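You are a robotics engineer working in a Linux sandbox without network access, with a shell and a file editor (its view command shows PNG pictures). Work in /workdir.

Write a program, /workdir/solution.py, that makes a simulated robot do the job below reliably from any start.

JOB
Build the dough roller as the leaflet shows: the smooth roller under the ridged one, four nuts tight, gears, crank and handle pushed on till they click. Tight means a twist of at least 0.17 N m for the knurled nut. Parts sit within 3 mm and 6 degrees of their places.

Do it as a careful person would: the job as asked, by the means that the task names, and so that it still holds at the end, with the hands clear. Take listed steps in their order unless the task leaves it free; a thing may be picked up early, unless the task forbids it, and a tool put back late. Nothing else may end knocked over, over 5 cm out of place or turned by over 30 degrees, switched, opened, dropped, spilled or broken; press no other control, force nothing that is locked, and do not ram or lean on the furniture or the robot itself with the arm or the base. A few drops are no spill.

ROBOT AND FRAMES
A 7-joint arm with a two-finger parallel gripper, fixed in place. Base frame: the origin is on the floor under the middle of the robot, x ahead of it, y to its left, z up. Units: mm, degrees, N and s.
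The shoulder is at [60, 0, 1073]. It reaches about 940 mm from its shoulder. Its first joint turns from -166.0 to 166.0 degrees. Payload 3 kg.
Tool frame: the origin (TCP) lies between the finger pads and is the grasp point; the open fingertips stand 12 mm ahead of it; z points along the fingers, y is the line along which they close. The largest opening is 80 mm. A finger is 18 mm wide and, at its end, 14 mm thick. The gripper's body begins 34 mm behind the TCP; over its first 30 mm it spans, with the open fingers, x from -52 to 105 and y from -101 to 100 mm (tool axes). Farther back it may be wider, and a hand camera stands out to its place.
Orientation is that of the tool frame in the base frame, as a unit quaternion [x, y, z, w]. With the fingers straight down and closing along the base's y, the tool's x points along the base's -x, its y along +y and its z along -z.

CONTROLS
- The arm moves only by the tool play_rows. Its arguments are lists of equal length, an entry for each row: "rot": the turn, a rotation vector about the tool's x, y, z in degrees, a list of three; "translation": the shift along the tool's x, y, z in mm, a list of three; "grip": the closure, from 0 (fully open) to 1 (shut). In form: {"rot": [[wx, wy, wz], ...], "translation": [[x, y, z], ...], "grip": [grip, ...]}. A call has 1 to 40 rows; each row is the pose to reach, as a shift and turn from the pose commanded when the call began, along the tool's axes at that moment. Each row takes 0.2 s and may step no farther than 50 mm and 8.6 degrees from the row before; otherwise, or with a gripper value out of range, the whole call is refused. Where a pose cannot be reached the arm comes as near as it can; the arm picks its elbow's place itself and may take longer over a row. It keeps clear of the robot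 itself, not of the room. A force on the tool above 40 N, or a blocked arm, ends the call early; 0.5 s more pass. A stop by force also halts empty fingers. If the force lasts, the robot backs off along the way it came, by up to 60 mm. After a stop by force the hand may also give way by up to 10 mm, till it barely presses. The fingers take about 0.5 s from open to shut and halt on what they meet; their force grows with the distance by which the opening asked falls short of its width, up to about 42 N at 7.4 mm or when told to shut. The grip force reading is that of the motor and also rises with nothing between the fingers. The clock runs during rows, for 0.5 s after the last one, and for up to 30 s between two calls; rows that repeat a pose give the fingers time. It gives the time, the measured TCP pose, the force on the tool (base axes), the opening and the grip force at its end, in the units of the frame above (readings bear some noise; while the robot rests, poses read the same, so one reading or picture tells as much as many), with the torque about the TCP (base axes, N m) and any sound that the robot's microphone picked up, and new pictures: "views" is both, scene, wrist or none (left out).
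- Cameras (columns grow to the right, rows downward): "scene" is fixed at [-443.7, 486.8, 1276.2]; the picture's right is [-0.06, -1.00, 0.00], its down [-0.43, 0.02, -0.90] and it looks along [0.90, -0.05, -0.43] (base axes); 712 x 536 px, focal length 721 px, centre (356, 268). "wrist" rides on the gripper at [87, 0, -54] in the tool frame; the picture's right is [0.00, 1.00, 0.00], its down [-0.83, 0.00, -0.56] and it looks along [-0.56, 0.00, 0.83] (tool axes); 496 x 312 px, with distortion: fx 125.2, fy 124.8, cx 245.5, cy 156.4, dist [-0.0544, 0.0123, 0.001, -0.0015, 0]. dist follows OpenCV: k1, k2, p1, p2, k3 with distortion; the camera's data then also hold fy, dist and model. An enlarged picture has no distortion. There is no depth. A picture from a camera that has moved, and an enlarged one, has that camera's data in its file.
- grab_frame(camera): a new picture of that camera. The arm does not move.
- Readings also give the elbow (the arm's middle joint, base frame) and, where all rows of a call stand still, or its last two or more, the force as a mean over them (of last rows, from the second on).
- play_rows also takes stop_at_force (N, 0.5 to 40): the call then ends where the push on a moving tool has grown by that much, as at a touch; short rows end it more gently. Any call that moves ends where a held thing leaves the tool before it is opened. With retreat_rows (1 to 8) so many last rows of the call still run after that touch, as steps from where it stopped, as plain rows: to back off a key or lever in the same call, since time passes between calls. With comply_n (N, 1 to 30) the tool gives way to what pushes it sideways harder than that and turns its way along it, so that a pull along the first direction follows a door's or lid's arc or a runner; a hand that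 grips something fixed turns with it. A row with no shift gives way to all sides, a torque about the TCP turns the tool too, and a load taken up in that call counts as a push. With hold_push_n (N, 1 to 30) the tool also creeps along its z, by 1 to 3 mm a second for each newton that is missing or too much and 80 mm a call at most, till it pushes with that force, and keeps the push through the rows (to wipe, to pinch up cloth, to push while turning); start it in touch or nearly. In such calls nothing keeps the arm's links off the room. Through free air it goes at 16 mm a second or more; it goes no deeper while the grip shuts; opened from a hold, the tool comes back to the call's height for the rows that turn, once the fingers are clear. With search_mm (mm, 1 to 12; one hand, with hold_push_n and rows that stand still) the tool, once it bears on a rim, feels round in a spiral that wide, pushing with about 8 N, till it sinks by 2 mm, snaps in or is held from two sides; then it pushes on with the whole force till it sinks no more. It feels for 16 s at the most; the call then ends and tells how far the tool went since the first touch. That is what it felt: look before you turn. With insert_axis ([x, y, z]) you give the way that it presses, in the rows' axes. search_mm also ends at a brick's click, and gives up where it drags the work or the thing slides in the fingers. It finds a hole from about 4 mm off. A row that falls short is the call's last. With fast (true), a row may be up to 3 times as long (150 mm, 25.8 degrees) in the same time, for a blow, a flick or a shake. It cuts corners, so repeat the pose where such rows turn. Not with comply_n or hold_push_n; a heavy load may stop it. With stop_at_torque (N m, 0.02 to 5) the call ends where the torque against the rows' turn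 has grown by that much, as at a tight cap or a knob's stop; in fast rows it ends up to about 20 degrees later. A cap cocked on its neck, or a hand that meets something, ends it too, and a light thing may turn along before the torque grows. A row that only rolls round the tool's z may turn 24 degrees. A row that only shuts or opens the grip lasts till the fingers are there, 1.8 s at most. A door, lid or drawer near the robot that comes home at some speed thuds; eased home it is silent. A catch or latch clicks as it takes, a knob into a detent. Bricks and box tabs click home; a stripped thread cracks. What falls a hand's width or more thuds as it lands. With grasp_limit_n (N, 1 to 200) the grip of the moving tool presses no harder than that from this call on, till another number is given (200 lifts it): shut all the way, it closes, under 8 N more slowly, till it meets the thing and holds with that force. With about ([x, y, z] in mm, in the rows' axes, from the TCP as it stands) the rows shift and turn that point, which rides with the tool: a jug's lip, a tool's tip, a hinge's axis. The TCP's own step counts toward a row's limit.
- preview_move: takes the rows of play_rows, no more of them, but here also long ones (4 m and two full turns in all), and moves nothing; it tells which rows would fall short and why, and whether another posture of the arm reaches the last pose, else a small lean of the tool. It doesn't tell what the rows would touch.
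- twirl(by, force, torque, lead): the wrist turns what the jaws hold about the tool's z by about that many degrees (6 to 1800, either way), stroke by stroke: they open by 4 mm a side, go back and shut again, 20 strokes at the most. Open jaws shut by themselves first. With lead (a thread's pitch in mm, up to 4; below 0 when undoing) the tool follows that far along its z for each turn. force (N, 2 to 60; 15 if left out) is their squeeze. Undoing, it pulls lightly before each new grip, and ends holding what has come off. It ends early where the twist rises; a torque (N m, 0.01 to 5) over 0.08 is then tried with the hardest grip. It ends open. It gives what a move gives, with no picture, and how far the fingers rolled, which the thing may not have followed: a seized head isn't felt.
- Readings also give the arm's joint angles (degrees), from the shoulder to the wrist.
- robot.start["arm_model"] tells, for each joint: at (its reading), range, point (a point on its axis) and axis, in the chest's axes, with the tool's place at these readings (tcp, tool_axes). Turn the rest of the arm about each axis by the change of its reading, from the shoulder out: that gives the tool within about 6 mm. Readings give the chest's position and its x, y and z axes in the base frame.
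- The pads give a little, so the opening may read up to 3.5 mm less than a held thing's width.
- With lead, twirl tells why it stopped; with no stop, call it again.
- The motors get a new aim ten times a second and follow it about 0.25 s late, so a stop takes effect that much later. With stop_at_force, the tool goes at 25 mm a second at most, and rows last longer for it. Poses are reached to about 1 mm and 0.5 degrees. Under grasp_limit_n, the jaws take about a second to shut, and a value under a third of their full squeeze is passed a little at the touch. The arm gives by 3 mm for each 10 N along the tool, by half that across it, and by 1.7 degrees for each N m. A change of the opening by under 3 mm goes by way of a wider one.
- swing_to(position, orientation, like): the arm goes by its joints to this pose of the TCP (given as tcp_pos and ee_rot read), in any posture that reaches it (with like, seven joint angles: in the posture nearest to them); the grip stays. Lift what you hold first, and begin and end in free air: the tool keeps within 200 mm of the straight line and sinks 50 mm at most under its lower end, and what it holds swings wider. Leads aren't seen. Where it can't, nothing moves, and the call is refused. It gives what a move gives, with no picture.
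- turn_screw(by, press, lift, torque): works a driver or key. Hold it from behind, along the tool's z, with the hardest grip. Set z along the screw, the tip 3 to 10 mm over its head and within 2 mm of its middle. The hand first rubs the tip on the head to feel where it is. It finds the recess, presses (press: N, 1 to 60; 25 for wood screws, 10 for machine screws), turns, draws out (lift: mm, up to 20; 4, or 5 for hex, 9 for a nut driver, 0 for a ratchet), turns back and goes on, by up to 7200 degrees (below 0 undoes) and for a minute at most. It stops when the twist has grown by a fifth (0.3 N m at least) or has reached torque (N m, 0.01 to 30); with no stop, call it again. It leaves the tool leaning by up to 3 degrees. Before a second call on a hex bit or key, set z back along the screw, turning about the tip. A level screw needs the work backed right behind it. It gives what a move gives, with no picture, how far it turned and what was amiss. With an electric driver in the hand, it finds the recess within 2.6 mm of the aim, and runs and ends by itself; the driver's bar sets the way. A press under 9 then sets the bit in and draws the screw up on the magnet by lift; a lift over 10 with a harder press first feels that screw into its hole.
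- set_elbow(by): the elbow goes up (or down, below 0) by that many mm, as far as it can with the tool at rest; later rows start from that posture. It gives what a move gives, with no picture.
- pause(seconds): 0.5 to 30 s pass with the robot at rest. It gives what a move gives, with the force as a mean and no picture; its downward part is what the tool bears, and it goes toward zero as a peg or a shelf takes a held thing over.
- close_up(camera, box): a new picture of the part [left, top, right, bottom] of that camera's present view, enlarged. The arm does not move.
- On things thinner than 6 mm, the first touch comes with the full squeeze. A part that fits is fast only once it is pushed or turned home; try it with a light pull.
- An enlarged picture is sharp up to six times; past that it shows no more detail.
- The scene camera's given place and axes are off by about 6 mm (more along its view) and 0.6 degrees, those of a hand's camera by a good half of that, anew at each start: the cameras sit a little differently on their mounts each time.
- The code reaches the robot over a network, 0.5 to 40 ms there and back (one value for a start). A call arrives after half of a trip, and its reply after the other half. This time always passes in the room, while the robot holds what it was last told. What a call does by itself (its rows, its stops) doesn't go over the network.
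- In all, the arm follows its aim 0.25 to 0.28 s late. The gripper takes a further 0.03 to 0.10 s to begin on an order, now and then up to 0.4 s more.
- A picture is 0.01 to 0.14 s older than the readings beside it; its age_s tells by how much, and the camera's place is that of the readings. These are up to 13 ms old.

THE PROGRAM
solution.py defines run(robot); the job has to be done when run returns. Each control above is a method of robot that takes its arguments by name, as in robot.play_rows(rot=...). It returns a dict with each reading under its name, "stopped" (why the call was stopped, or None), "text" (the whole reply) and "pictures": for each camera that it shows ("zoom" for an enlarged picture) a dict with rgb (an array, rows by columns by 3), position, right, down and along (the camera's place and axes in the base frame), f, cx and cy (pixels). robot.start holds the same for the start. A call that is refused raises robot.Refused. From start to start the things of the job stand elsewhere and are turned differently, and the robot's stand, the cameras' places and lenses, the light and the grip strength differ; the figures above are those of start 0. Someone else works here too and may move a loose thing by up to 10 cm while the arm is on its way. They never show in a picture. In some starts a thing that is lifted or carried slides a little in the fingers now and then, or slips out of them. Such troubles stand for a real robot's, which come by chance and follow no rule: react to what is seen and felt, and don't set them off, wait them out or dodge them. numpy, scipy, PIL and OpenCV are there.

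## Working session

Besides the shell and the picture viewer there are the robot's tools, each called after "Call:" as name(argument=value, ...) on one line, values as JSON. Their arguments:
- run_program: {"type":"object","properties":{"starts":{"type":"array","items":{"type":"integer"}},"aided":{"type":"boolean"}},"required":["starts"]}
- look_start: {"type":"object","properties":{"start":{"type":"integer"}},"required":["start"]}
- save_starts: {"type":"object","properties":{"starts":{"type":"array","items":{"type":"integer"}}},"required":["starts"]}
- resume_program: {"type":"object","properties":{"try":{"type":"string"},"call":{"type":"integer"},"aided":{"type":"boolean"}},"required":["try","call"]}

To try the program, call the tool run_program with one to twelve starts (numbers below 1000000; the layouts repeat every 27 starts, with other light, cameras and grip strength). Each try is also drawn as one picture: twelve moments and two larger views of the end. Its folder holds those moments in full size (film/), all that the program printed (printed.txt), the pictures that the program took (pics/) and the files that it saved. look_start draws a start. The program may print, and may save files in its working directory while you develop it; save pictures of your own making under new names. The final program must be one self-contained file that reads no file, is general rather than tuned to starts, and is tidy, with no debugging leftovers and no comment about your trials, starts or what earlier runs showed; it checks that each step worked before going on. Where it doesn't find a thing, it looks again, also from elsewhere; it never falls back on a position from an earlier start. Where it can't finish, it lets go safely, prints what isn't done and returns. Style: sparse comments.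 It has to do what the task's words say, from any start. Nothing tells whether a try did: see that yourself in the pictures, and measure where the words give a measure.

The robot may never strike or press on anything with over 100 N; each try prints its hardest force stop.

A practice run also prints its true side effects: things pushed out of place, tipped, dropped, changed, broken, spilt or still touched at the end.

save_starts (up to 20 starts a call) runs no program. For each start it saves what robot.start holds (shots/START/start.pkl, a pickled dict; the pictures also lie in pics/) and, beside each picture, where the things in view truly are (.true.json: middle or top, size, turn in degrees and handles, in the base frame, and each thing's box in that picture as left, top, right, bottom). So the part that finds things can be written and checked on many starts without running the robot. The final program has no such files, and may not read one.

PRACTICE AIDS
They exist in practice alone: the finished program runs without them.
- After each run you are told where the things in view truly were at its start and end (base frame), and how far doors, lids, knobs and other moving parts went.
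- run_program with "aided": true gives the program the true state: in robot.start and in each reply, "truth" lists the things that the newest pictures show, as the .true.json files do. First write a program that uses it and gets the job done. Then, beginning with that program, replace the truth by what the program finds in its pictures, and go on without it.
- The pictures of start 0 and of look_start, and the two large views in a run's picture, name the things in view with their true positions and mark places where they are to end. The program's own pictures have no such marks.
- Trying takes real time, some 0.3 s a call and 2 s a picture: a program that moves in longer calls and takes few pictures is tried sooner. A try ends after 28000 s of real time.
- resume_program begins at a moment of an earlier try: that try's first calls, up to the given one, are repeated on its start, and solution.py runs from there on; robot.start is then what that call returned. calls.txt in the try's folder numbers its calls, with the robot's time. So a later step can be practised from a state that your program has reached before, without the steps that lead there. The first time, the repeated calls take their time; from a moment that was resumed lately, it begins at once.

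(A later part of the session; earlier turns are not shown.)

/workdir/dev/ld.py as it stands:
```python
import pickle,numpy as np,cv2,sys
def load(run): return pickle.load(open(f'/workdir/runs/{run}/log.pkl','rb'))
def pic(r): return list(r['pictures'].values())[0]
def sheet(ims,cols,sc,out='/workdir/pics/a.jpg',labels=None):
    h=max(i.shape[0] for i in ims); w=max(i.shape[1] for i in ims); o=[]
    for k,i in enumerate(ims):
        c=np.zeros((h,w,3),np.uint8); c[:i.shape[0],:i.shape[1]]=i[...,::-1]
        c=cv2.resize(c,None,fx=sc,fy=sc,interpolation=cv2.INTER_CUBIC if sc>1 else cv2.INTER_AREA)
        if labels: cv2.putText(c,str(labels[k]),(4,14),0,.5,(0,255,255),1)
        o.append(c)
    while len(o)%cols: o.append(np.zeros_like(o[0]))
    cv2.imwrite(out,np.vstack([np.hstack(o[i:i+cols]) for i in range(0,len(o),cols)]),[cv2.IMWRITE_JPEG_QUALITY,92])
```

```bash
mkdir -p /workdir/dev/src; cd /workdir/dev; cat > src/a_geom.py <<'E'
"""Builds the dough roller of the leaflet. Units: mm, degrees, N."""
import itertools

import cv2
import numpy as np
from scipy.spatial.transform import Rotation

cv2.setNumThreads(1)

# ---------------------------------------------------------------- frames

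X, Y, Z = np.eye(3)
DOWN = np.diag([-1.0, 1.0, -1.0])


def unit(v):
    v = np.asarray(v, float)
    return v / np.maximum(np.linalg.norm(v, axis=-1, keepdims=True), 1e-12)


def norm(v):
    return float(np.linalg.norm(v))


def turn(axis, degrees=1.0):
    return cv2.Rodrigues(np.asarray(axis, float) * np.radians(degrees))[0]


def rotvec(R):
    return Rotation.from_matrix(R[:3, :3]).as_rotvec(degrees=True)


def pose(p=(0, 0, 0), R=None):
    T = np.eye(4)
    T[:3, 3] = p
    if R is not None:
        T[:3, :3] = R
    return T


def twist(x):
    return pose(x[:3], turn(x[3:6]))


def inv(T):
    return pose(-T[:3, :3].T @ T[:3, 3], T[:3, :3].T)


def apply(T, points):
    return np.asarray(points, float) @ T[:3, :3].T + T[:3, 3]


def shifted(T, d):
    return pose(T[:3, 3] + d, T[:3, :3])


def angle(a, b):
    return float(np.degrees(np.arccos(np.clip(unit(a) @ unit(b), -1, 1))))


def heading(v):
    return float(np.degrees(np.arctan2(v[1], v[0])))


def wrap(a):
    return (a + 180.0) % 360.0 - 180.0


def align(a, b):
    """The least turn that takes direction a to b."""
    axis = np.cross(unit(a), unit(b))
    if norm(axis) < 1e-9:
        axis = np.cross(a, X if abs(unit(a)[0]) < 0.9 else Y)
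    return turn(unit(axis), angle(a, b))


def across(axis):
    a = unit(np.cross(axis, X if abs(axis[0]) < 0.9 else Y))
    return a, np.cross(axis, a)


E
cat > src/b_shape.py <<'E'
# ---------------------------------------------------------------- shapes


class Shape:
    """Edges for fitting to pictures, and convex solids for hiding and clearance."""

    def __init__(self, step=3.0):
        self.step = step
        self.rows = []
        self.tubes = []
        self.solids = []
        self.hulls = []
        self.skin = []

    def edge(self, a, b, n1, n2=None, weight=1.0):
        a, b = np.asarray(a, float), np.asarray(b, float)
        count = max(1, round(norm(b - a) / self.step) - 1)
        for k in (np.arange(count) + 1) / (count + 1):
            self.rows.append([*(a + k * (b - a)), *unit(b - a), *n1, *(n1 if n2 is None else n2), weight])
        return self

    def ring(self, centre, normal, radius, rim=False, weight=1.0, arc=None):
        """A circle on a face; a rim is also seen from the side."""
        a, b = across(normal)
        count = max(14, round(6.3 * radius / self.step))
        for t in np.arange(count) * 2 * np.pi / count:
            out = np.cos(t) * a + np.sin(t) * b
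            if arc is None or out @ arc > 0.25:
                self.rows.append([*(np.asarray(centre) + radius * out), *np.cross(normal, out), *normal,
                                  *(out if rim else normal), weight])
        return self

    def solid(self, low, high, axis):
        """The convex prism between two like outlines."""
        mid = (low.mean(0) + high.mean(0)) / 2
        sides = unit(np.cross(np.roll(low, -1, 0) - low, axis))
        sides *= np.sign(((low - mid) * sides).sum(1))[:, None]
        normals = np.vstack([sides, -axis, axis])
        self.solids.append((normals, (normals * np.vstack([low, low[0], high[0]])).sum(1)))
        self.hulls.append(np.vstack([low, high]))
        rim = np.vstack([np.linspace(p, q, int(norm(q - p) / 6) + 1, endpoint=False)
                         for p, q in zip(low, np.roll(low, -1, 0))])
        rise = high[0] - low[0]
        self.skin += [rim + k * rise for k in np.linspace(0, 1, int(norm(rise) / 6) + 2)]
        for k in np.linspace(0, 1, int(np.ptp(low, axis=0).max() / 20) + 2)[:-1]:
            inner = low.mean(0) + k * (rim[::2] - low.mean(0))
            self.skin += [inner, inner + rise]
        return sides

    def prism(self, outline, axis, length, edges=True, gap=None):
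        low = np.asarray(outline, float)
        high = low + axis * length
        sides = self.solid(low, high, axis)
        start = len(self.rows)
        for i in range(len(low) if edges else 0):
            j = (i + 1) % len(low)
            self.edge(low[i], low[j], sides[i], -axis)
            self.edge(high[i], high[j], sides[i], axis)
            self.edge(low[i], high[i], sides[i], sides[i - 1])
        if gap:
            self.rows[start:] = [r for r in self.rows[start:] if not gap(r[:3])]
        return self

    def box(self, lo, hi, **options):
        outline = [(lo[0], lo[1], lo[2]), (hi[0], lo[1], lo[2]), (hi[0], hi[1], lo[2]), (lo[0], hi[1], lo[2])]
        return self.prism(outline, Z, hi[2] - lo[2], **options)

    def tube(self, a, b, radius, ends=(True, True), weight=1.0, inset=1.5):
        a, b = np.asarray(a, float), np.asarray(b, float)
        axis = unit(b - a)
        p, q = across(axis)
        t = np.arange(12)[:, None] * np.pi / 6
        outline = radius * (np.cos(t) * p + np.sin(t) * q)
        self.solid(a + outline, b + outline, axis)
        count = max(2, round(norm(b - a) / self.step))
        if weight:
            self.tubes.append((np.linspace(a + inset * axis, b - inset * axis, count), axis, radius, weight))
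        for shown, centre, normal in zip(ends, (a, b), (-axis, axis)):
            if shown:
                self.ring(centre, normal, radius, rim=True, weight=weight)
        return self

    def done(self):
        self.rows = np.array(self.rows).reshape(-1, 13)
        self.skin = np.vstack(self.skin)
        self.corners = np.vstack(self.hulls)
        self.lo, self.hi = self.corners.min(0), self.corners.max(0)
        self.radius = float(np.linalg.norm(self.corners, axis=1).max())
        return self

    def hides(self, eye, points, grow=-0.4):
        """Which points lie behind the solids, all in the shape's frame."""
        hidden = np.zeros(len(points), bool)
        rays = points - eye
        for normals, offsets in self.solids:
            room = offsets + grow - normals @ eye
            rate = rays @ normals.T
            t = room / np.where(np.abs(rate) < 1e-9, 1e-9, rate)
            enter = np.where(rate < 0, t, 0).max(1)
            leave = np.where(rate >= 0, t, 1).min(1)
            hidden |= np.maximum(enter, 0) < np.minimum(leave, 1)
        return hidden

    def outline(self, eye):
        """Points, directions and weights of the edges seen from eye."""
        r = self.rows
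        to_eye = unit(eye - r[:, :3])
        f1, f2 = (to_eye * r[:, 6:9]).sum(1), (to_eye * r[:, 9:12]).sum(1)
        keep = np.maximum(f1, f2) > 0.12
        crease = (np.minimum(f1, f2) > 0) & (f1 != f2)
        weight = r[:, 12] * np.where(crease, 0.4, 1.0)
        points, ways, weights = [r[keep, :3]], [r[keep, 3:6]], [weight[keep]]
        for centres, axis, radius, w in self.tubes:
            off = eye - centres[0]
            off = off - (off @ axis) * axis
            if norm(off) > 1.5 * radius:
                c = radius / norm(off)
                for side in (-1, 1):
                    points.append(centres + radius * (c * unit(off) + side * np.sqrt(1 - c * c) * np.cross(axis, unit(off))))
                    ways.append(np.tile(axis, (len(centres), 1)))
                    weights.append(np.full(len(centres), w))
        points, ways, weights = np.vstack(points), np.vstack(ways), np.concatenate(weights)
        keep = ~self.hides(eye, points)
        return points[keep], ways[keep], weights[keep]


E
cat > src/d_view.py <<'E'
# ---------------------------------------------------------------- pictures


class View:
    """A picture with its camera; mount corrects the camera's given place."""

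    def __init__(self, picture, mount=None, blockers=()):
        self.rgb = np.asarray(picture['rgb'])[..., :3]
        self.height, self.width = self.rgb.shape[:2]
        axes = np.column_stack([picture[k] for k in ('right', 'down', 'along')])
        self.given = pose(picture['position'], Rotation.from_matrix(axes).as_matrix())
        self.focal = np.array([picture['f'], picture.get('fy', picture['f'])], float)
        self.centre = np.array([picture['cx'], picture['cy']], float) - 0.5
        self.dist = np.asarray(picture.get('dist', np.zeros(5)), float)
        self.blockers = list(blockers)
        self.correct(np.eye(4) if mount is None else mount)
        self._smooth = None

    def correct(self, mount):
        self.T = self.given @ mount
        self.eye = self.T[:3, 3]
        self.to_camera = inv(self.T)

    @property
    def smooth(self):
        if self._smooth is None:
            self._smooth = cv2.GaussianBlur(np.sqrt(self.rgb.astype(np.float32) + 8) * 16, (0, 0), 0.8)
        return self._smooth

    def pixels(self, q):
        """Pixels of points in the camera's frame."""
        xy = q[..., :2] / np.maximum(q[..., 2:], 1.0)
        if self.dist.any():
            k1, k2, p1, p2, k3 = self.dist
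            xy = np.clip(xy, -4, 4)
            x, y = xy[..., 0], xy[..., 1]
            r2 = x * x + y * y
            gain = 1 + r2 * (k1 + r2 * (k2 + r2 * k3))
            xy = np.stack([x * gain + 2 * p1 * x * y + p2 * (r2 + 2 * x * x),
                           y * gain + p1 * (r2 + 2 * y * y) + 2 * p2 * x * y], -1)
        return xy * self.focal + self.centre

    def project(self, points):
        return self.pixels(apply(self.to_camera, points))

    def inside(self, uv, margin=3):
        return ((uv > margin) & (uv < np.array([self.width, self.height]) - 1 - margin)).all(-1)

    def rays(self, uv):
        K = np.array([[self.focal[0], 0, self.centre[0]], [0, self.focal[1], self.centre[1]], [0, 0, 1]])
        xy = cv2.undistortPointsIter(np.asarray(uv, float).reshape(-1, 1, 2), K, self.dist, None, None,
                                     (cv2.TERM_CRITERIA_COUNT, 25, 0)).reshape(-1, 2)
        return unit(np.column_stack([xy, np.ones(len(xy))]) @ self.T[:3, :3].T)

    def blocked(self, points):
        hidden = np.zeros(len(points), bool)
        for shape, T, grow in self.blockers:
            back = inv(T)
            hidden |= shape.hides(apply(back, self.eye), apply(back, points), grow)
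        return hidden

    def sample(self, image, uv):
        uv = uv.astype(np.float32)
        flat = uv.reshape(len(uv), -1, 2)
        out = cv2.remap(image, flat[..., 0], flat[..., 1], cv2.INTER_LINEAR, borderMode=cv2.BORDER_REPLICATE)
        return out.reshape(uv.shape[:-1] + image.shape[2:])

    def find_edges(self, uv, normals, reach):
        """Offset along each normal to the likeliest edge, and that edge's contrast."""
        steps = np.arange(-2 * int(reach + 3), 2 * int(reach + 3) + 1) * 0.5
        along = normals[:, ::-1] * [1, -1]
        grid = (uv[:, None, None] + steps[None, :, None, None] * normals[:, None, None]
                + np.array([-1.2, 0, 1.2])[None, None, :, None] * along[:, None, None])
        profile = self.sample(self.smooth, grid).mean(2)
        slope = profile[:, 2:] - profile[:, :-2]
        grey = slope.mean(2)
        slope = np.sqrt(grey ** 2 + 3 * ((slope - grey[..., None]) ** 2).sum(2))
        left, mid, right = slope[:, :-2], slope[:, 1:-1], slope[:, 2:]
        at = steps[2:-2]
        merit = np.where((mid >= left) & (mid > right), np.sqrt(mid), 0) * np.exp(-(at / reach) ** 2)
        i, best = np.arange(len(uv)), merit.argmax(1)
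        l, m, r = left[i, best], mid[i, best], right[i, best]
        fine = np.clip(0.25 * (r - l) / np.maximum(2 * m - l - r, 1e-3), -0.25, 0.25)
        return at[best] + fine, np.where(merit[i, best] > 0, m, 0)


def seen_edges(view, shape, M, world=None):
    """The shape's edge points that the view shows; M takes the shape to the camera."""
    points, ways, weights = shape.outline(inv(M)[:3, 3])
    q = apply(M, points)
    uv = view.pixels(q)
    along = view.pixels(apply(M, points + 0.1 * ways)) - uv
    keep = view.inside(uv) & (q[:, 2] > 10) & (np.linalg.norm(along, axis=1) > 0.025 * view.focal[0] / np.abs(q[:, 2]))
    if view.blockers and keep.any():
        keep &= ~view.blocked(apply(view.T, q))
    return points[keep], uv[keep], unit(along[keep])[:, ::-1] * [1, -1], weights[keep]


class Fit:
    """Parameters x, the share of edges found, their spread in pixels, and how well x is fixed."""

    def __init__(self, x, share, spread, count, sigma):
        self.x, self.share, self.spread, self.count, self.sigma = x, share, spread, count, sigma


def fit_edges(terms, loose, reaches=(4, 3, 2, 1.2, 0.8, 0.6), x0=None):
    """Fits parameters to edges. A term is (view, shape, f), where f(x) takes the shape to the camera."""
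    loose = np.asarray(loose, float)
    x = np.zeros(len(loose)) if x0 is None else np.array(x0, float)
    result = Fit(x, 0.0, 9.0, 0, loose)
    for reach in reaches:
        J, e, w, prior, scale = [], [], [], [], []
        for view, shape, place in terms:
            M = place(x)
            points, uv, normals, weights = seen_edges(view, shape, M)
            if len(points) < 3:
                continue
            pixels = max(1.5, reach * view.focal[0] / np.median(apply(M, points)[:, 2]))
            offset, contrast = view.find_edges(uv, normals, min(pixels, 30))
            J.append(np.column_stack([((view.pixels(apply(place(x + d), points)) - uv) * normals).sum(1) / 0.01
                                      for d in 0.01 * np.eye(len(x))]))
            e.append(offset)
            w.append(weights * np.clip((contrast - 0.8) / 4, 0, 1))
            prior.append(weights)
            scale.append(np.full(len(uv), pixels))
        if not J:
            return result
        J = np.vstack(J)
        e, w, prior, scale = (np.concatenate(a) for a in (e, w, prior, scale))
        dx = np.zeros(len(x))
        for width in (1.0, 0.6, 0.35, 0.35):
            robust = w / (1 + ((e - J @ dx) / np.maximum(width * scale, 0.7)) ** 2) ** 2
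            H = (J.T * robust) @ J / 4 + np.diag(loose ** -2.0)
            dx = np.linalg.solve(H, J.T @ (robust * e) / 4 - x / loose ** 2)
        x = x + dx
        left = np.abs(e - J @ dx)
        near = np.clip(2.0 - left, 0, 1)
        result = Fit(x, float((w * near).sum() / prior.sum()),
                     float(np.sqrt((w * near * left ** 2).sum() / max((w * near).sum(), 1e-9))),
                     int(len(e)), np.sqrt(np.diag(np.linalg.inv(H))))
    return result


def fit_pose(views, shape, T, loose=(8, 8, 8, 8, 8, 8), frame=None, **options):
    """Refines the pose T; loose gives the freedom along and about the axes of frame."""
    axes = np.eye(3) if frame is None else frame[:3, :3]

    def moved(x):
        return pose(T[:3, 3] + axes @ x[:3], turn(axes @ x[3:6]) @ T[:3, :3])

    result = fit_edges([(v, shape, lambda x, v=v: v.to_camera @ moved(x)) for v in views], loose, **options)
    result.T = moved(result.x)
    return result


E
cat > lib.py <<'E'
import glob,os
for _f in sorted(glob.glob('/workdir/dev/src/*.py')):
    exec(compile(open(_f).read(),_f,'exec'))
from ld import *
np.set_printoptions(precision=2,suppress=True,linewidth=170)
def draw(view,items,sc=2,crop=None):
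    im=cv2.resize(np.ascontiguousarray(view.rgb),None,fx=sc,fy=sc,interpolation=cv2.INTER_CUBIC)
    for shape,T in items:
        p,uv,n,w=seen_edges(view,shape,view.to_camera@T)
        for (u,v) in (uv+.5)*sc-.5: cv2.circle(im,(int(round(u*8)),int(round(v*8))),9,(255,0,255),-1,cv2.LINE_AA,3)
    return im
E
cat > t_cal.py <<'E'
from lib import *
from scipy.optimize import least_squares
L=dict(load('004_start2'))
K=pose([494,273,752],turn(Z,-45))
def base(hx=100,hy=75,h=12,ru=74,rv=26,top=155,pu=36,pv=46,pv2=46,ph=22,rr=3,pr=3.5):
    s=Shape(4).box((-hx,-hy,0),(hx,hy,h),gap=lambda p:p[2]<h-1 or (abs(p[0])>hx-5 and abs(p[1])>hy-5))
    for a in(-1,1):
        for b in(-1,1):
            s.tube((a*ru,b*rv,h),(a*ru,b*rv,top),rr,ends=(False,True))
            s.tube((a*pu,b*(pv if b<0 else pv2),h),(a*pu,b*(pv if b<0 else pv2),ph),pr,ends=(False,False))
    return s.done()
if __name__=='__main__':
    B=base(); V=[View(pic(L['base%d'%i])) for i in range(7)]
    sheet([draw(V[i],[(B,K)],1.5) for i in (0,2,3,5)],2,1)
E
python3 t_cal.py
```

```text
(no output)
```

View /workdir/pics/a.jpg

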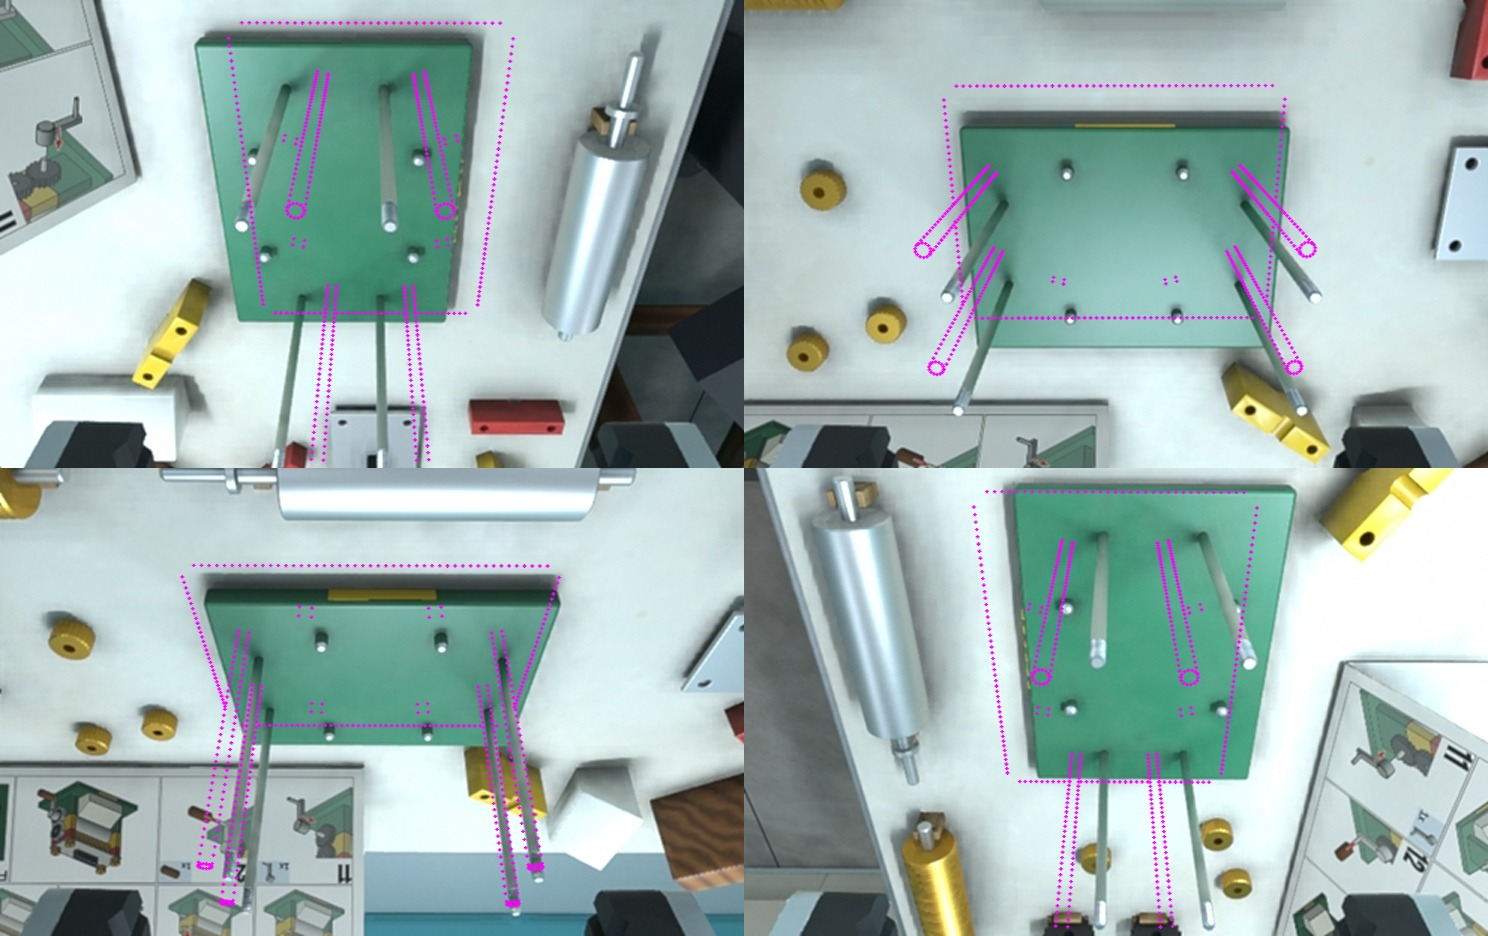

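```bash
cd /workdir/dev; cat > t_cal2.py <<'E'
from lib import *
L=dict(load('004_start2'))
K=pose([494,273,752],turn(Z,-45))@pose([-4,22,0])
V=[View(pic(L['base%d'%i])) for i in range(7)]
def dummy(s): 
    s.box((0,0,-900),(1,1,-899),edges=False); return s.done()
rod=Shape(4).tube((0,0,-138),(0,0,-14),3,ends=(False,False)).done()
tip=Shape(1).tube((0,0,-1),(0,0,0),2.0,ends=(False,False),weight=0).ring((0,0,0),Z,2.0).done()
peg=Shape(1.2).tube((0,0,13),(0,0,19),3.5,ends=(False,False),inset=0).done()
ex=dummy(Shape(3).edge((-88,0,0),(88,0,0),Z)); ey=dummy(Shape(3).edge((0,-65,0),(0,65,0),Z))
names='tx ty tz rx ry rz u v z yaw hx hy0 hy1 ru rv top pu pv0 pv1 pu1'.split()
g0=np.array([0,0,0,0,0,0,0,0,0,0,98,75,75,72,28,153,35,47,47,35.])
def parts(x):
    g=dict(zip(names,g0+x)); Kk=K@pose((g['u'],g['v'],g['z']),turn(Z,g['yaw'])); o=[]
    for a in(-1,1):
        o.append((ey,Kk@pose((a*g['hx'],0,12)))); o.append((ex,Kk@pose((0,a*g['hy%d'%(a>0)],12))))
        for b in(-1,1):
            o.append((rod,Kk@pose((a*g['ru'],b*g['rv'],153)))); o.append((tip,Kk@pose((a*g['ru'],b*g['rv'],g['top']))))
            o.append((peg,Kk@pose((a*g['pu' if b<0 else 'pu1'],b*g['pv%d'%(b>0)],0))))
    return o
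cache={}
def P(x):
    k=x.tobytes()
    if k not in cache: cache[k]=parts(x)
    return cache[k]
terms=[(v,s,lambda x,v=v,i=i: inv(v.given@twist(x))@P(x)[i][1]) for v in V for i,(s,_) in enumerate(parts(0*g0))]
r=fit_edges(terms,[4,4,4,.6,.6,.6]+[5]*14,reaches=(6,5,4,3,2,1.5,1,1,.8))
print(r.share,r.spread,r.count)
for n,a,s in zip(names,g0+r.x,r.sigma): print(n,round(a,2),round(s,2),end='; ')
for v in V: v.correct(twist(r.x))
sheet([draw(V[i],parts(r.x),1.5) for i in (0,2,3,5)],2,1)
# per-view camera residual
np.save('mount2.npy',r.x[:6])
for i,v in enumerate(V):
    q=fit_edges([(v,s,lambda x,T=T: inv(shifted(v.T,x))@T) for s,T in parts(r.x)],[3,3,3],reaches=(1.5,1,.8))
    w=L['base%dw'%i]; M=Rotation.from_quat(w['ee_rot']).as_matrix()
    print('\n',q.x,q.spread,q.share, 'tcp-based minus given', np.array(w['tcp_pos'])+M@[86.3,0.2,-52.2]-v.given[:3,3],end='')
E
python3 t_cal2.py
```

```text
0.9610531607800585 0.3927680874977585 3576
tx -0.86 0.49; ty -1.75 0.47; tz -4.53 2.67; rx 0.17 0.07; ry 0.12 0.08; rz -0.08 0.15; u -2.3 0.11; v -1.79 0.17; z -0.39 0.51; yaw -0.07 0.16; hx 100.07 0.78; hy0 74.45 0.59; hy1 75.17 0.6; ru 75.06 0.57; rv 27.04 0.22; top 153.08 1.15; pu 35.2 0.5; pv0 47.1 0.52; pv1 48.83 0.59; pu1 35.02 0.42; 
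 [ 0.15 -0.22  0.9 ] 0.3267115389448464 0.972724512334931 tcp-based minus given [-0.19 -0.53  0.17]
 [0.07 0.08 0.02] 0.36817066462251213 0.979740954619045 tcp-based minus given [-0.09 -0.47 -0.02]
 [-0.17 -0.01  0.15] 0.38167243165701803 0.9871821644793229 tcp-based minus given [-0.32 -0.34 -0.03]
 [-0.15 -0.3  -0.24] 0.45276733086677357 0.8951368323979044 tcp-based minus given [0.4  0.07 0.13]
 [ 0.09  0.01 -0.33] 0.37947389872472337 0.9715850373241747 tcp-based minus given [-0.17 -0.47 -0.18]
 [0.01 0.02 0.02] 0.36295783617472843 0.9684891346340867 tcp-based minus given [ 0.47 -0.66  0.19]
 [ 0.05  0.02 -0.23] 0.35484522117775397 0.9610938245538413 tcp-based minus given [ 0.02 -0.28  0.04]
```

View /workdir/pics/a.jpg

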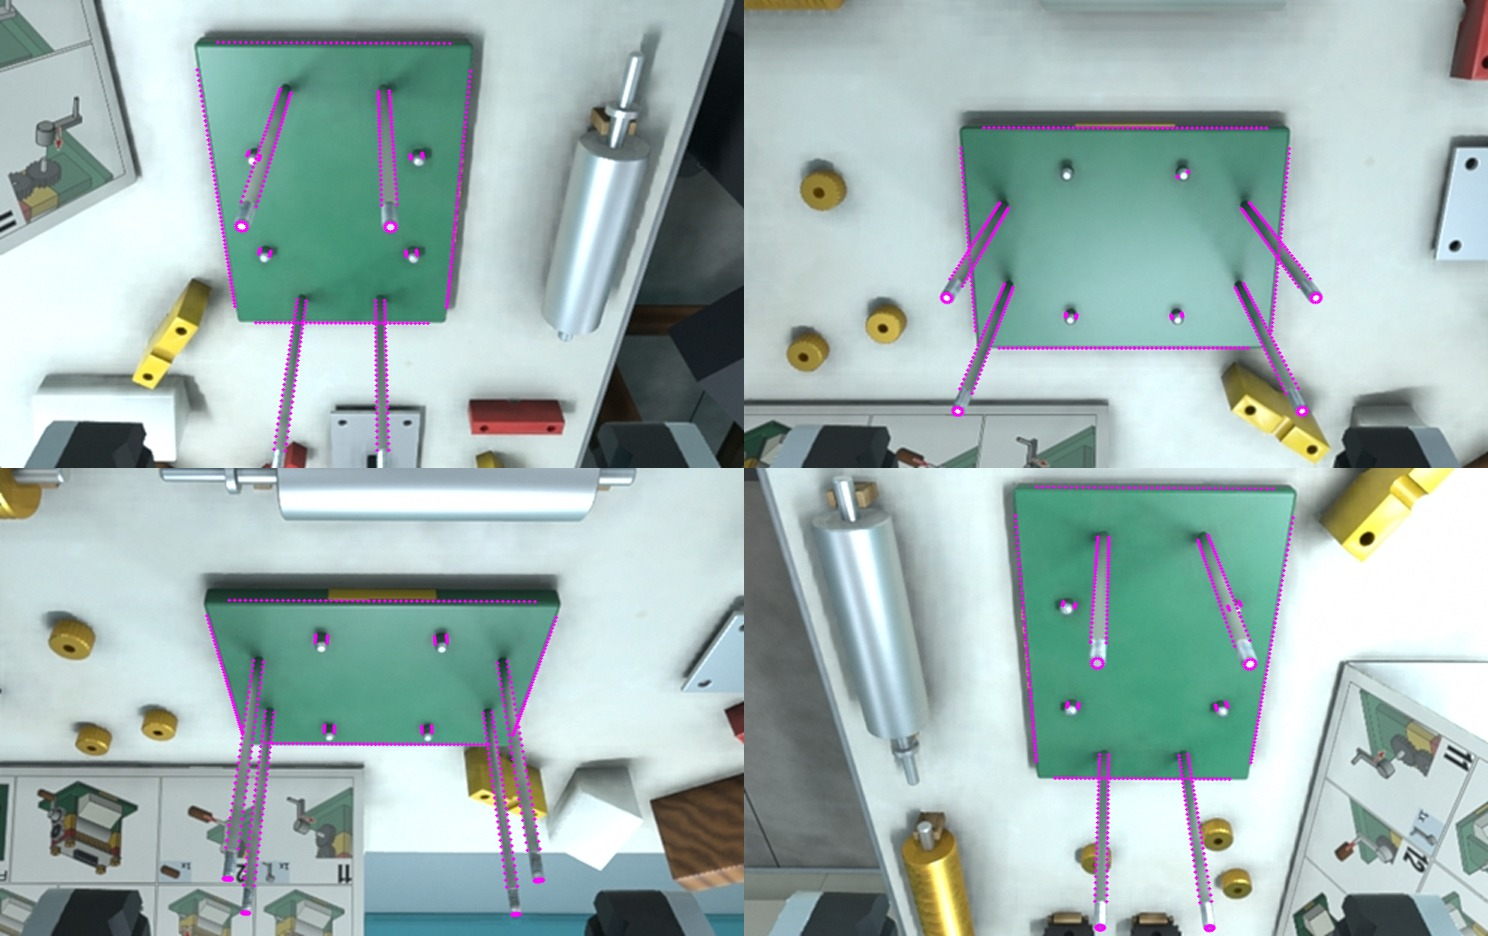

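```bash
cd /workdir/dev; cat > t_rect.py <<'E'
from lib import *
L=dict(load('004_start2')); mount=twist(np.load('mount2.npy'))
K=pose([494,273,752],turn(Z,-45))@pose([-6.3,20.2,0])
def rect(tag,o,a,b,ra,rb,s=7):
    v=View(pic(L[tag]),mount); A,B=np.meshgrid(np.arange(ra[0],ra[1],1/s),np.arange(rb[0],rb[1],1/s))
    P=apply(K,np.array(o)+A[...,None]*a+B[...,None]*b); im=v.sample(v.rgb,v.project(P)).copy()
    im=(255*(im/255.)**.7).astype(np.uint8)
    for t in range(ra[0],ra[1]):
        x=int((t-ra[0])*s)
        if t%5==0: im[:,x]=im[:,x]*.6+np.array([0,100,0])
        if t%10==0: cv2.putText(im,str(t),(x+1,im.shape[0]-3),0,.4,(255,255,0),1)
    for t in range(rb[0],rb[1]):
        y=int((t-rb[0])*s)
        if t%5==0: im[y]=im[y]*.6+np.array([0,100,0])
        if t%10==0: cv2.putText(im,str(t),(1,y),0,.4,(255,255,0),1)
    return im
ims=[rect('sm1',(-24,-160,22),X,Y,(40,135),(-25,25)),rect('rr1',(221,-160,22),X,Y,(40,135),(-25,25)),
rect('sm0',(-24,-160,22),X,Y,(-100,-5),(-25,25)),rect('rr0',(221,-160,22),X,Y,(-100,-5),(-25,25)),
rect('cr0',(335,10,19),Y,X,(-70,25),(0,50)),rect('ha0',(346,-95,15),X,Y,(-20,75),(-25,25)),
rect('ge0',(270,-58,20),Y,Z,(-45,50),(-25,25)),rect('cr1',(335,10,19),Y,Z,(-70,25),(-25,25))]
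sheet(ims,2,1)
E
python3 t_rect.py
```

```text
(no output)
```

View /workdir/pics/a.jpg

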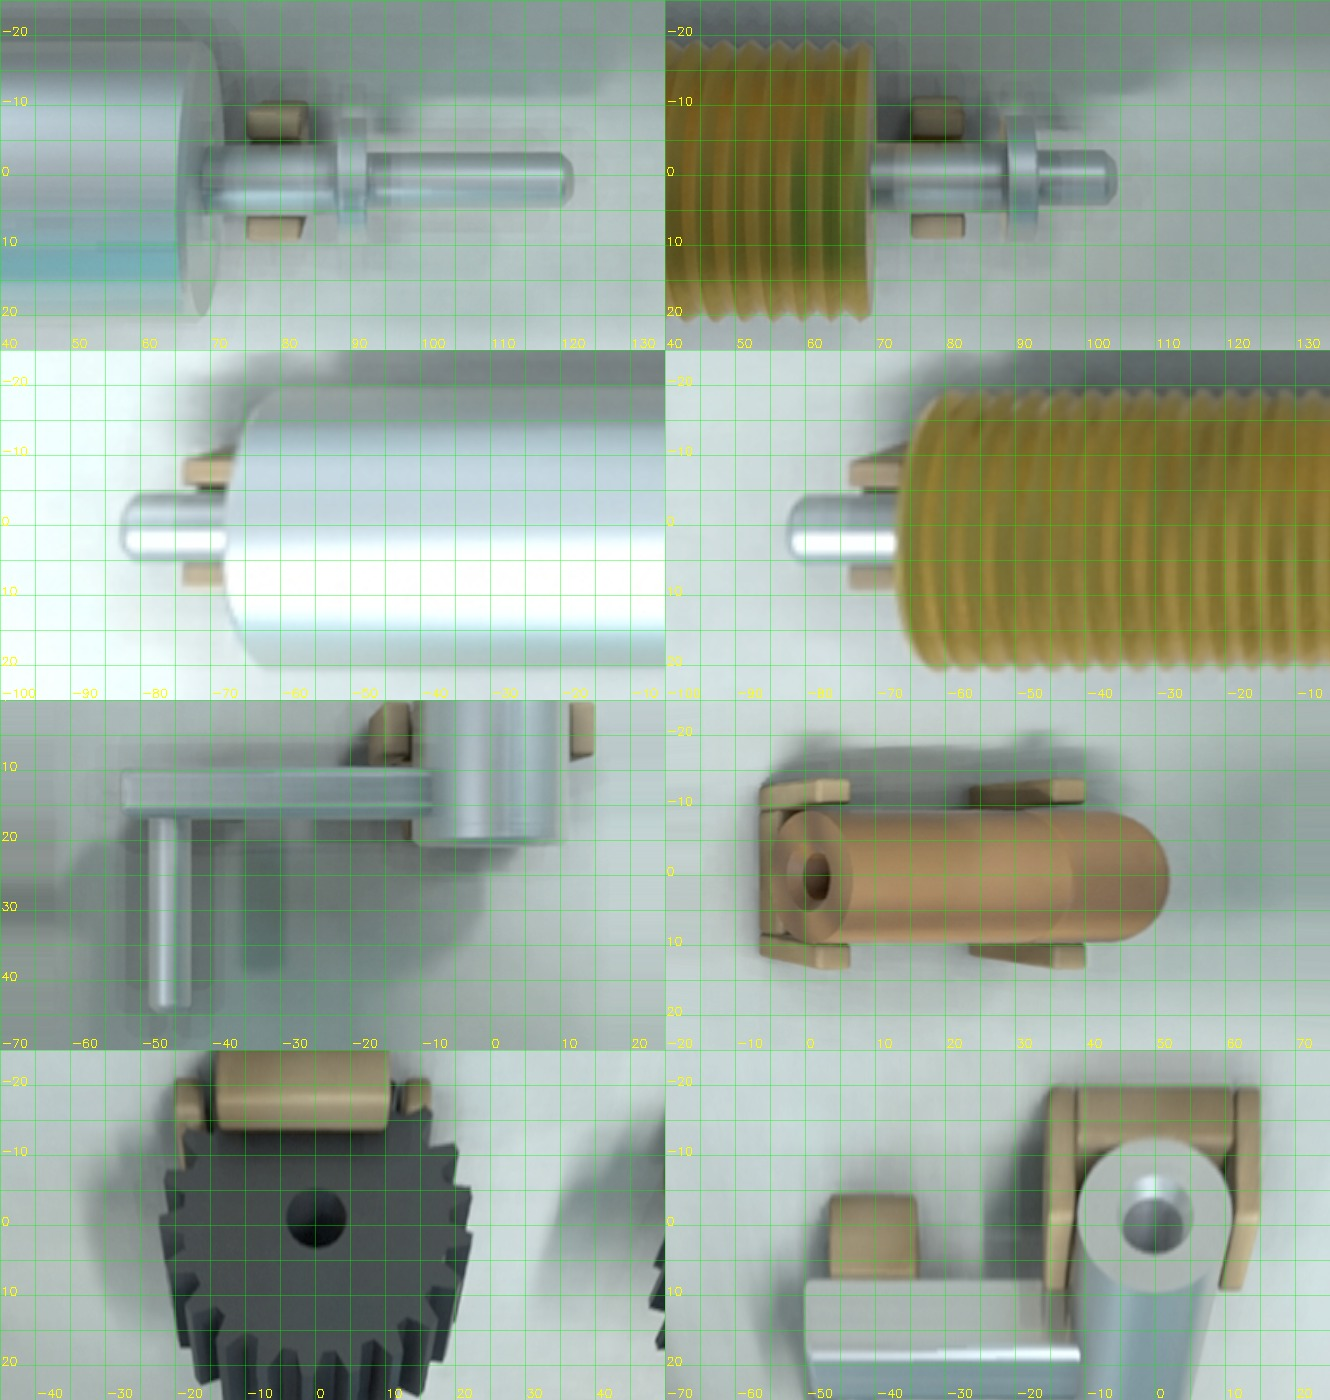

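```bash
cd /workdir/dev; cat > src/c_parts.py <<'E'
# ---------------------------------------------------------------- the kit
# The kit's frame: on the board under the middle of the base, x to the crank's side, y away from the label.

PLATE = 12.0
ROD_X, ROD_Y, ROD_TOP = 75.0, 27.0, 153.0
PEG_X, PEG_TOP, RAMP_Y, FEED_Y = 35.0, 22.0, -47.0, 49.0
LOWER, UPPER, CAP_TOP, GUARD_TOP = 67.0, 109.0, 133.0, 137.0
COLLAR, THROW = 89.0, 46.0
SIGNS = list(itertools.product((-1, 1), repeat=2))


def base_shape():
    s = Shape(4).box((-100, -75, 0), (100, 75, PLATE), gap=lambda p: p[2] < PLATE - 1 or min(abs(p[0]) - 95, abs(p[1]) - 70) > 0)
    for a, b in SIGNS:
        x, y = a * ROD_X, b * ROD_Y
        s.tube((x, y, PLATE), (x, y, ROD_TOP - 1), 3, ends=(False, False), inset=8).ring((x, y, ROD_TOP), Z, 2.0, weight=0.6)
        x, y = a * PEG_X, (RAMP_Y if b < 0 else FEED_Y)
        s.tube((x, y, PLATE), (x, y, PEG_TOP), 3.5, ends=(False, False), weight=0.5, inset=3)
    return s.done()


def block_shape(height, notches):
    h = height / 2
    s = Shape(2.5).box((-8, -37, -h), (8, 37, h), gap=lambda p: abs(p[1]) < 6.5 and np.sign(p[2]) in notches)
    for side in (-1, 1):
        for y in (-ROD_Y, ROD_Y):
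            s.ring((0, y, side * h), side * Z, 3.6)
        for end in notches:
            s.ring((side * 8, 0, end * h), side * X, 5.2, arc=-end * Z, weight=1.5)
    return s.done()


def feed_shape():
    s = Shape().box((-55, -22, -38), (55, 22, 38))
    for x in (-PEG_X, PEG_X):
        s.ring((x, 0, -38), -Z, 4.2)
    return s.done()


def ramp_shape(front=-3.0):
    s = Shape().prism([(-55, -22, -25), (-55, 22, -25), (-55, 22, 25), (-55, -22, front)], X, 110)
    for x in (-PEG_X, PEG_X):
        s.ring((x, 0, -25), -Z, 4.2)
    return s.done()


def roller_shape(radius, tip):
    s = Shape(2.5).tube((-65, 0, 0), (65, 0, 0), radius)
    s.tube((-85.5, 0, 0), (-65, 0, 0), 5, ends=(False, False)).ring((-85.5, 0, 0), -X, 3.7, rim=True)
    s.tube((65, 0, 0), (85, 0, 0), 5, ends=(False, False)).tube((85, 0, 0), (COLLAR, 0, 0), 8.7)
    return s.tube((COLLAR, 0, 0), (tip, 0, 0), 4, ends=(False, False)).ring((tip, 0, 0), X, 2.7, rim=True).done()


def guard_shape():
    s = Shape().box((-86, -37, 0), (86, 37, 4), gap=lambda p: p[2] < 3).box((-30, -6, 4), (30, 6, 26), gap=lambda p: p[2] < 5)
    for a, b in SIGNS:
        s.ring((a * ROD_X, b * ROD_Y, 4), Z, 3.7)
    return s.done()


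def nut_shape():
    s = Shape(2).tube((0, 0, -7), (0, 0, 7), 12)
    return s.ring((0, 0, 7), Z, 3.6, weight=1.5).ring((0, 0, -7), -Z, 3.6, weight=1.5).done()


def gear_shape():
    s = Shape(2.5).tube((-6, 0, 0), (6, 0, 0), 21.3, weight=0.5)
    return s.ring((-6, 0, 0), -X, 4.25, weight=2).ring((6, 0, 0), X, 4.25, weight=2).done()


def crank_shape():
    s = Shape(2).tube((0, 0, 0), (21, 0, 0), 11).ring((0, 0, 0), -X, 5.4)
    s.box((10, -53, -6), (17, -9.5, 6), gap=lambda p: p[1] > -11)
    return s.tube((17, -THROW, 0), (45, -THROW, 0), 3, ends=(False, False)).ring((45, -THROW, 0), X, 2.2, rim=True).done()


def handle_shape():
    s = Shape(2).tube((-22.5, 0, 0), (22.5, 0, 0), 9.5, ends=(True, False))
    return s.ring((22.5, 0, 0), X, 7.8, rim=True, weight=0.5).ring((-22.5, 0, 0), -X, 3.3).done()


E
cat > t_meas.py <<'E'
from lib import *
L=dict(load('004_start2')); mount=twist(np.load('mount2.npy'))
K=pose([494,273,752],turn(Z,-45))@pose([-6.3,20.2,0])
Vw=lambda t:View(pic(L[t]),mount)
ims=[]
def go(tags,shape,T,loose=(5,5,.01,.01,.01,5),show=1):
    V=[Vw(t) for t in tags]; r=fit_pose(V,shape,T,loose); Q=inv(K)@r.T
    print(tags,Q[:3,3],rotvec(Q),round(r.share,2),round(r.spread,2))
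    for v in V[:show]: ims.append(draw(v,[(shape,r.T)],1.3))
for fr in (-9,-6,-3,0,3): go(['ramp0','ramp1','ramp2'],ramp_shape(fr),pose([499,557,777],turn(Z,45)),show=3*(fr==-3))
go(['guard'],guard_shape(),K@pose([-290,-25,7]),(5,5,5,.01,.01,5))
go(['mid0','mid1'],block_shape(42,(-1,1)),pose([191,403,773],turn(Z,-103)),(5,5,5,3,3,5))
go(['cap0'],block_shape(24,(-1,)),pose([259,337,764],turn(Z,-45)),show=0)
go(['nut'],nut_shape(),pose([614,133,759]),show=0)
go(['cr0','cr1'],crank_shape(),K@pose([335,10,19]),(3,3,3,3,3,3),show=2)
go(['ha0'],handle_shape(),K@pose([368.5,-95,15]))
go(['ge0','ge1'],gear_shape(),K@pose([276,-58,20]),(3,3,3,.01,3,3))
go(['sm0','sm1'],roller_shape(20,118.5),K@pose([-21,-160,22]),(3,3,3,.01,3,3),show=0)
go(['rr0','rr1'],roller_shape(19.5,100.5),K@pose([224,-160,22]),(3,3,3,.01,3,3),show=0)
sheet(ims,3,1)
E
python3 t_meas.py
```

```text
['ramp0', 'ramp1', 'ramp2'] [-190.87  185.02   25.  ] [ 0.    0.   90.37] 0.49 0.64
['ramp0', 'ramp1', 'ramp2'] [-191.03  185.05   25.  ] [ 0.    0.   90.43] 0.52 0.66
['ramp0', 'ramp1', 'ramp2'] [-190.74  184.96   25.  ] [ 0.    0.   90.21] 0.6 0.76
['ramp0', 'ramp1', 'ramp2'] [-191.13  184.99   25.  ] [ 0.    0.   90.27] 0.49 0.74
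['ramp0', 'ramp1', 'ramp2'] [-190.86  184.98   25.  ] [ 0.    0.   90.16] 0.42 0.72
['guard'] [-289.91  -24.61    4.54] [ 0.   -0.    0.05] 0.92 0.42
['mid0', 'mid1'] [-300.51 -141.79   19.05] [  0.6    0.81 -58.54] 0.84 0.7
['cap0'] [-203.61 -139.4    12.  ] [ 0.   -0.    0.24] 0.55 0.88
['nut'] [189.92 -34.75   7.  ] [-0. -0. 45.] 0.6 0.66
['cr0', 'cr1'] [334.83  10.    17.76] [0.08 0.22 0.19] 0.67 0.61
['ha0'] [368.85 -94.88  15.  ] [-0. -0. -0.] 0.72 0.61
['ge0', 'ge1'] [275.72 -57.91  19.23] [ 0.09 -0.09 -0.11] 0.65 0.42
['sm0', 'sm1'] [ -20.54 -159.18   18.91] [ 0.65 -0.65  0.05] 0.85 0.61
['rr0', 'rr1'] [ 225.23 -159.1    19.33] [-0.25  0.25 -0.04] 0.82 0.74
```

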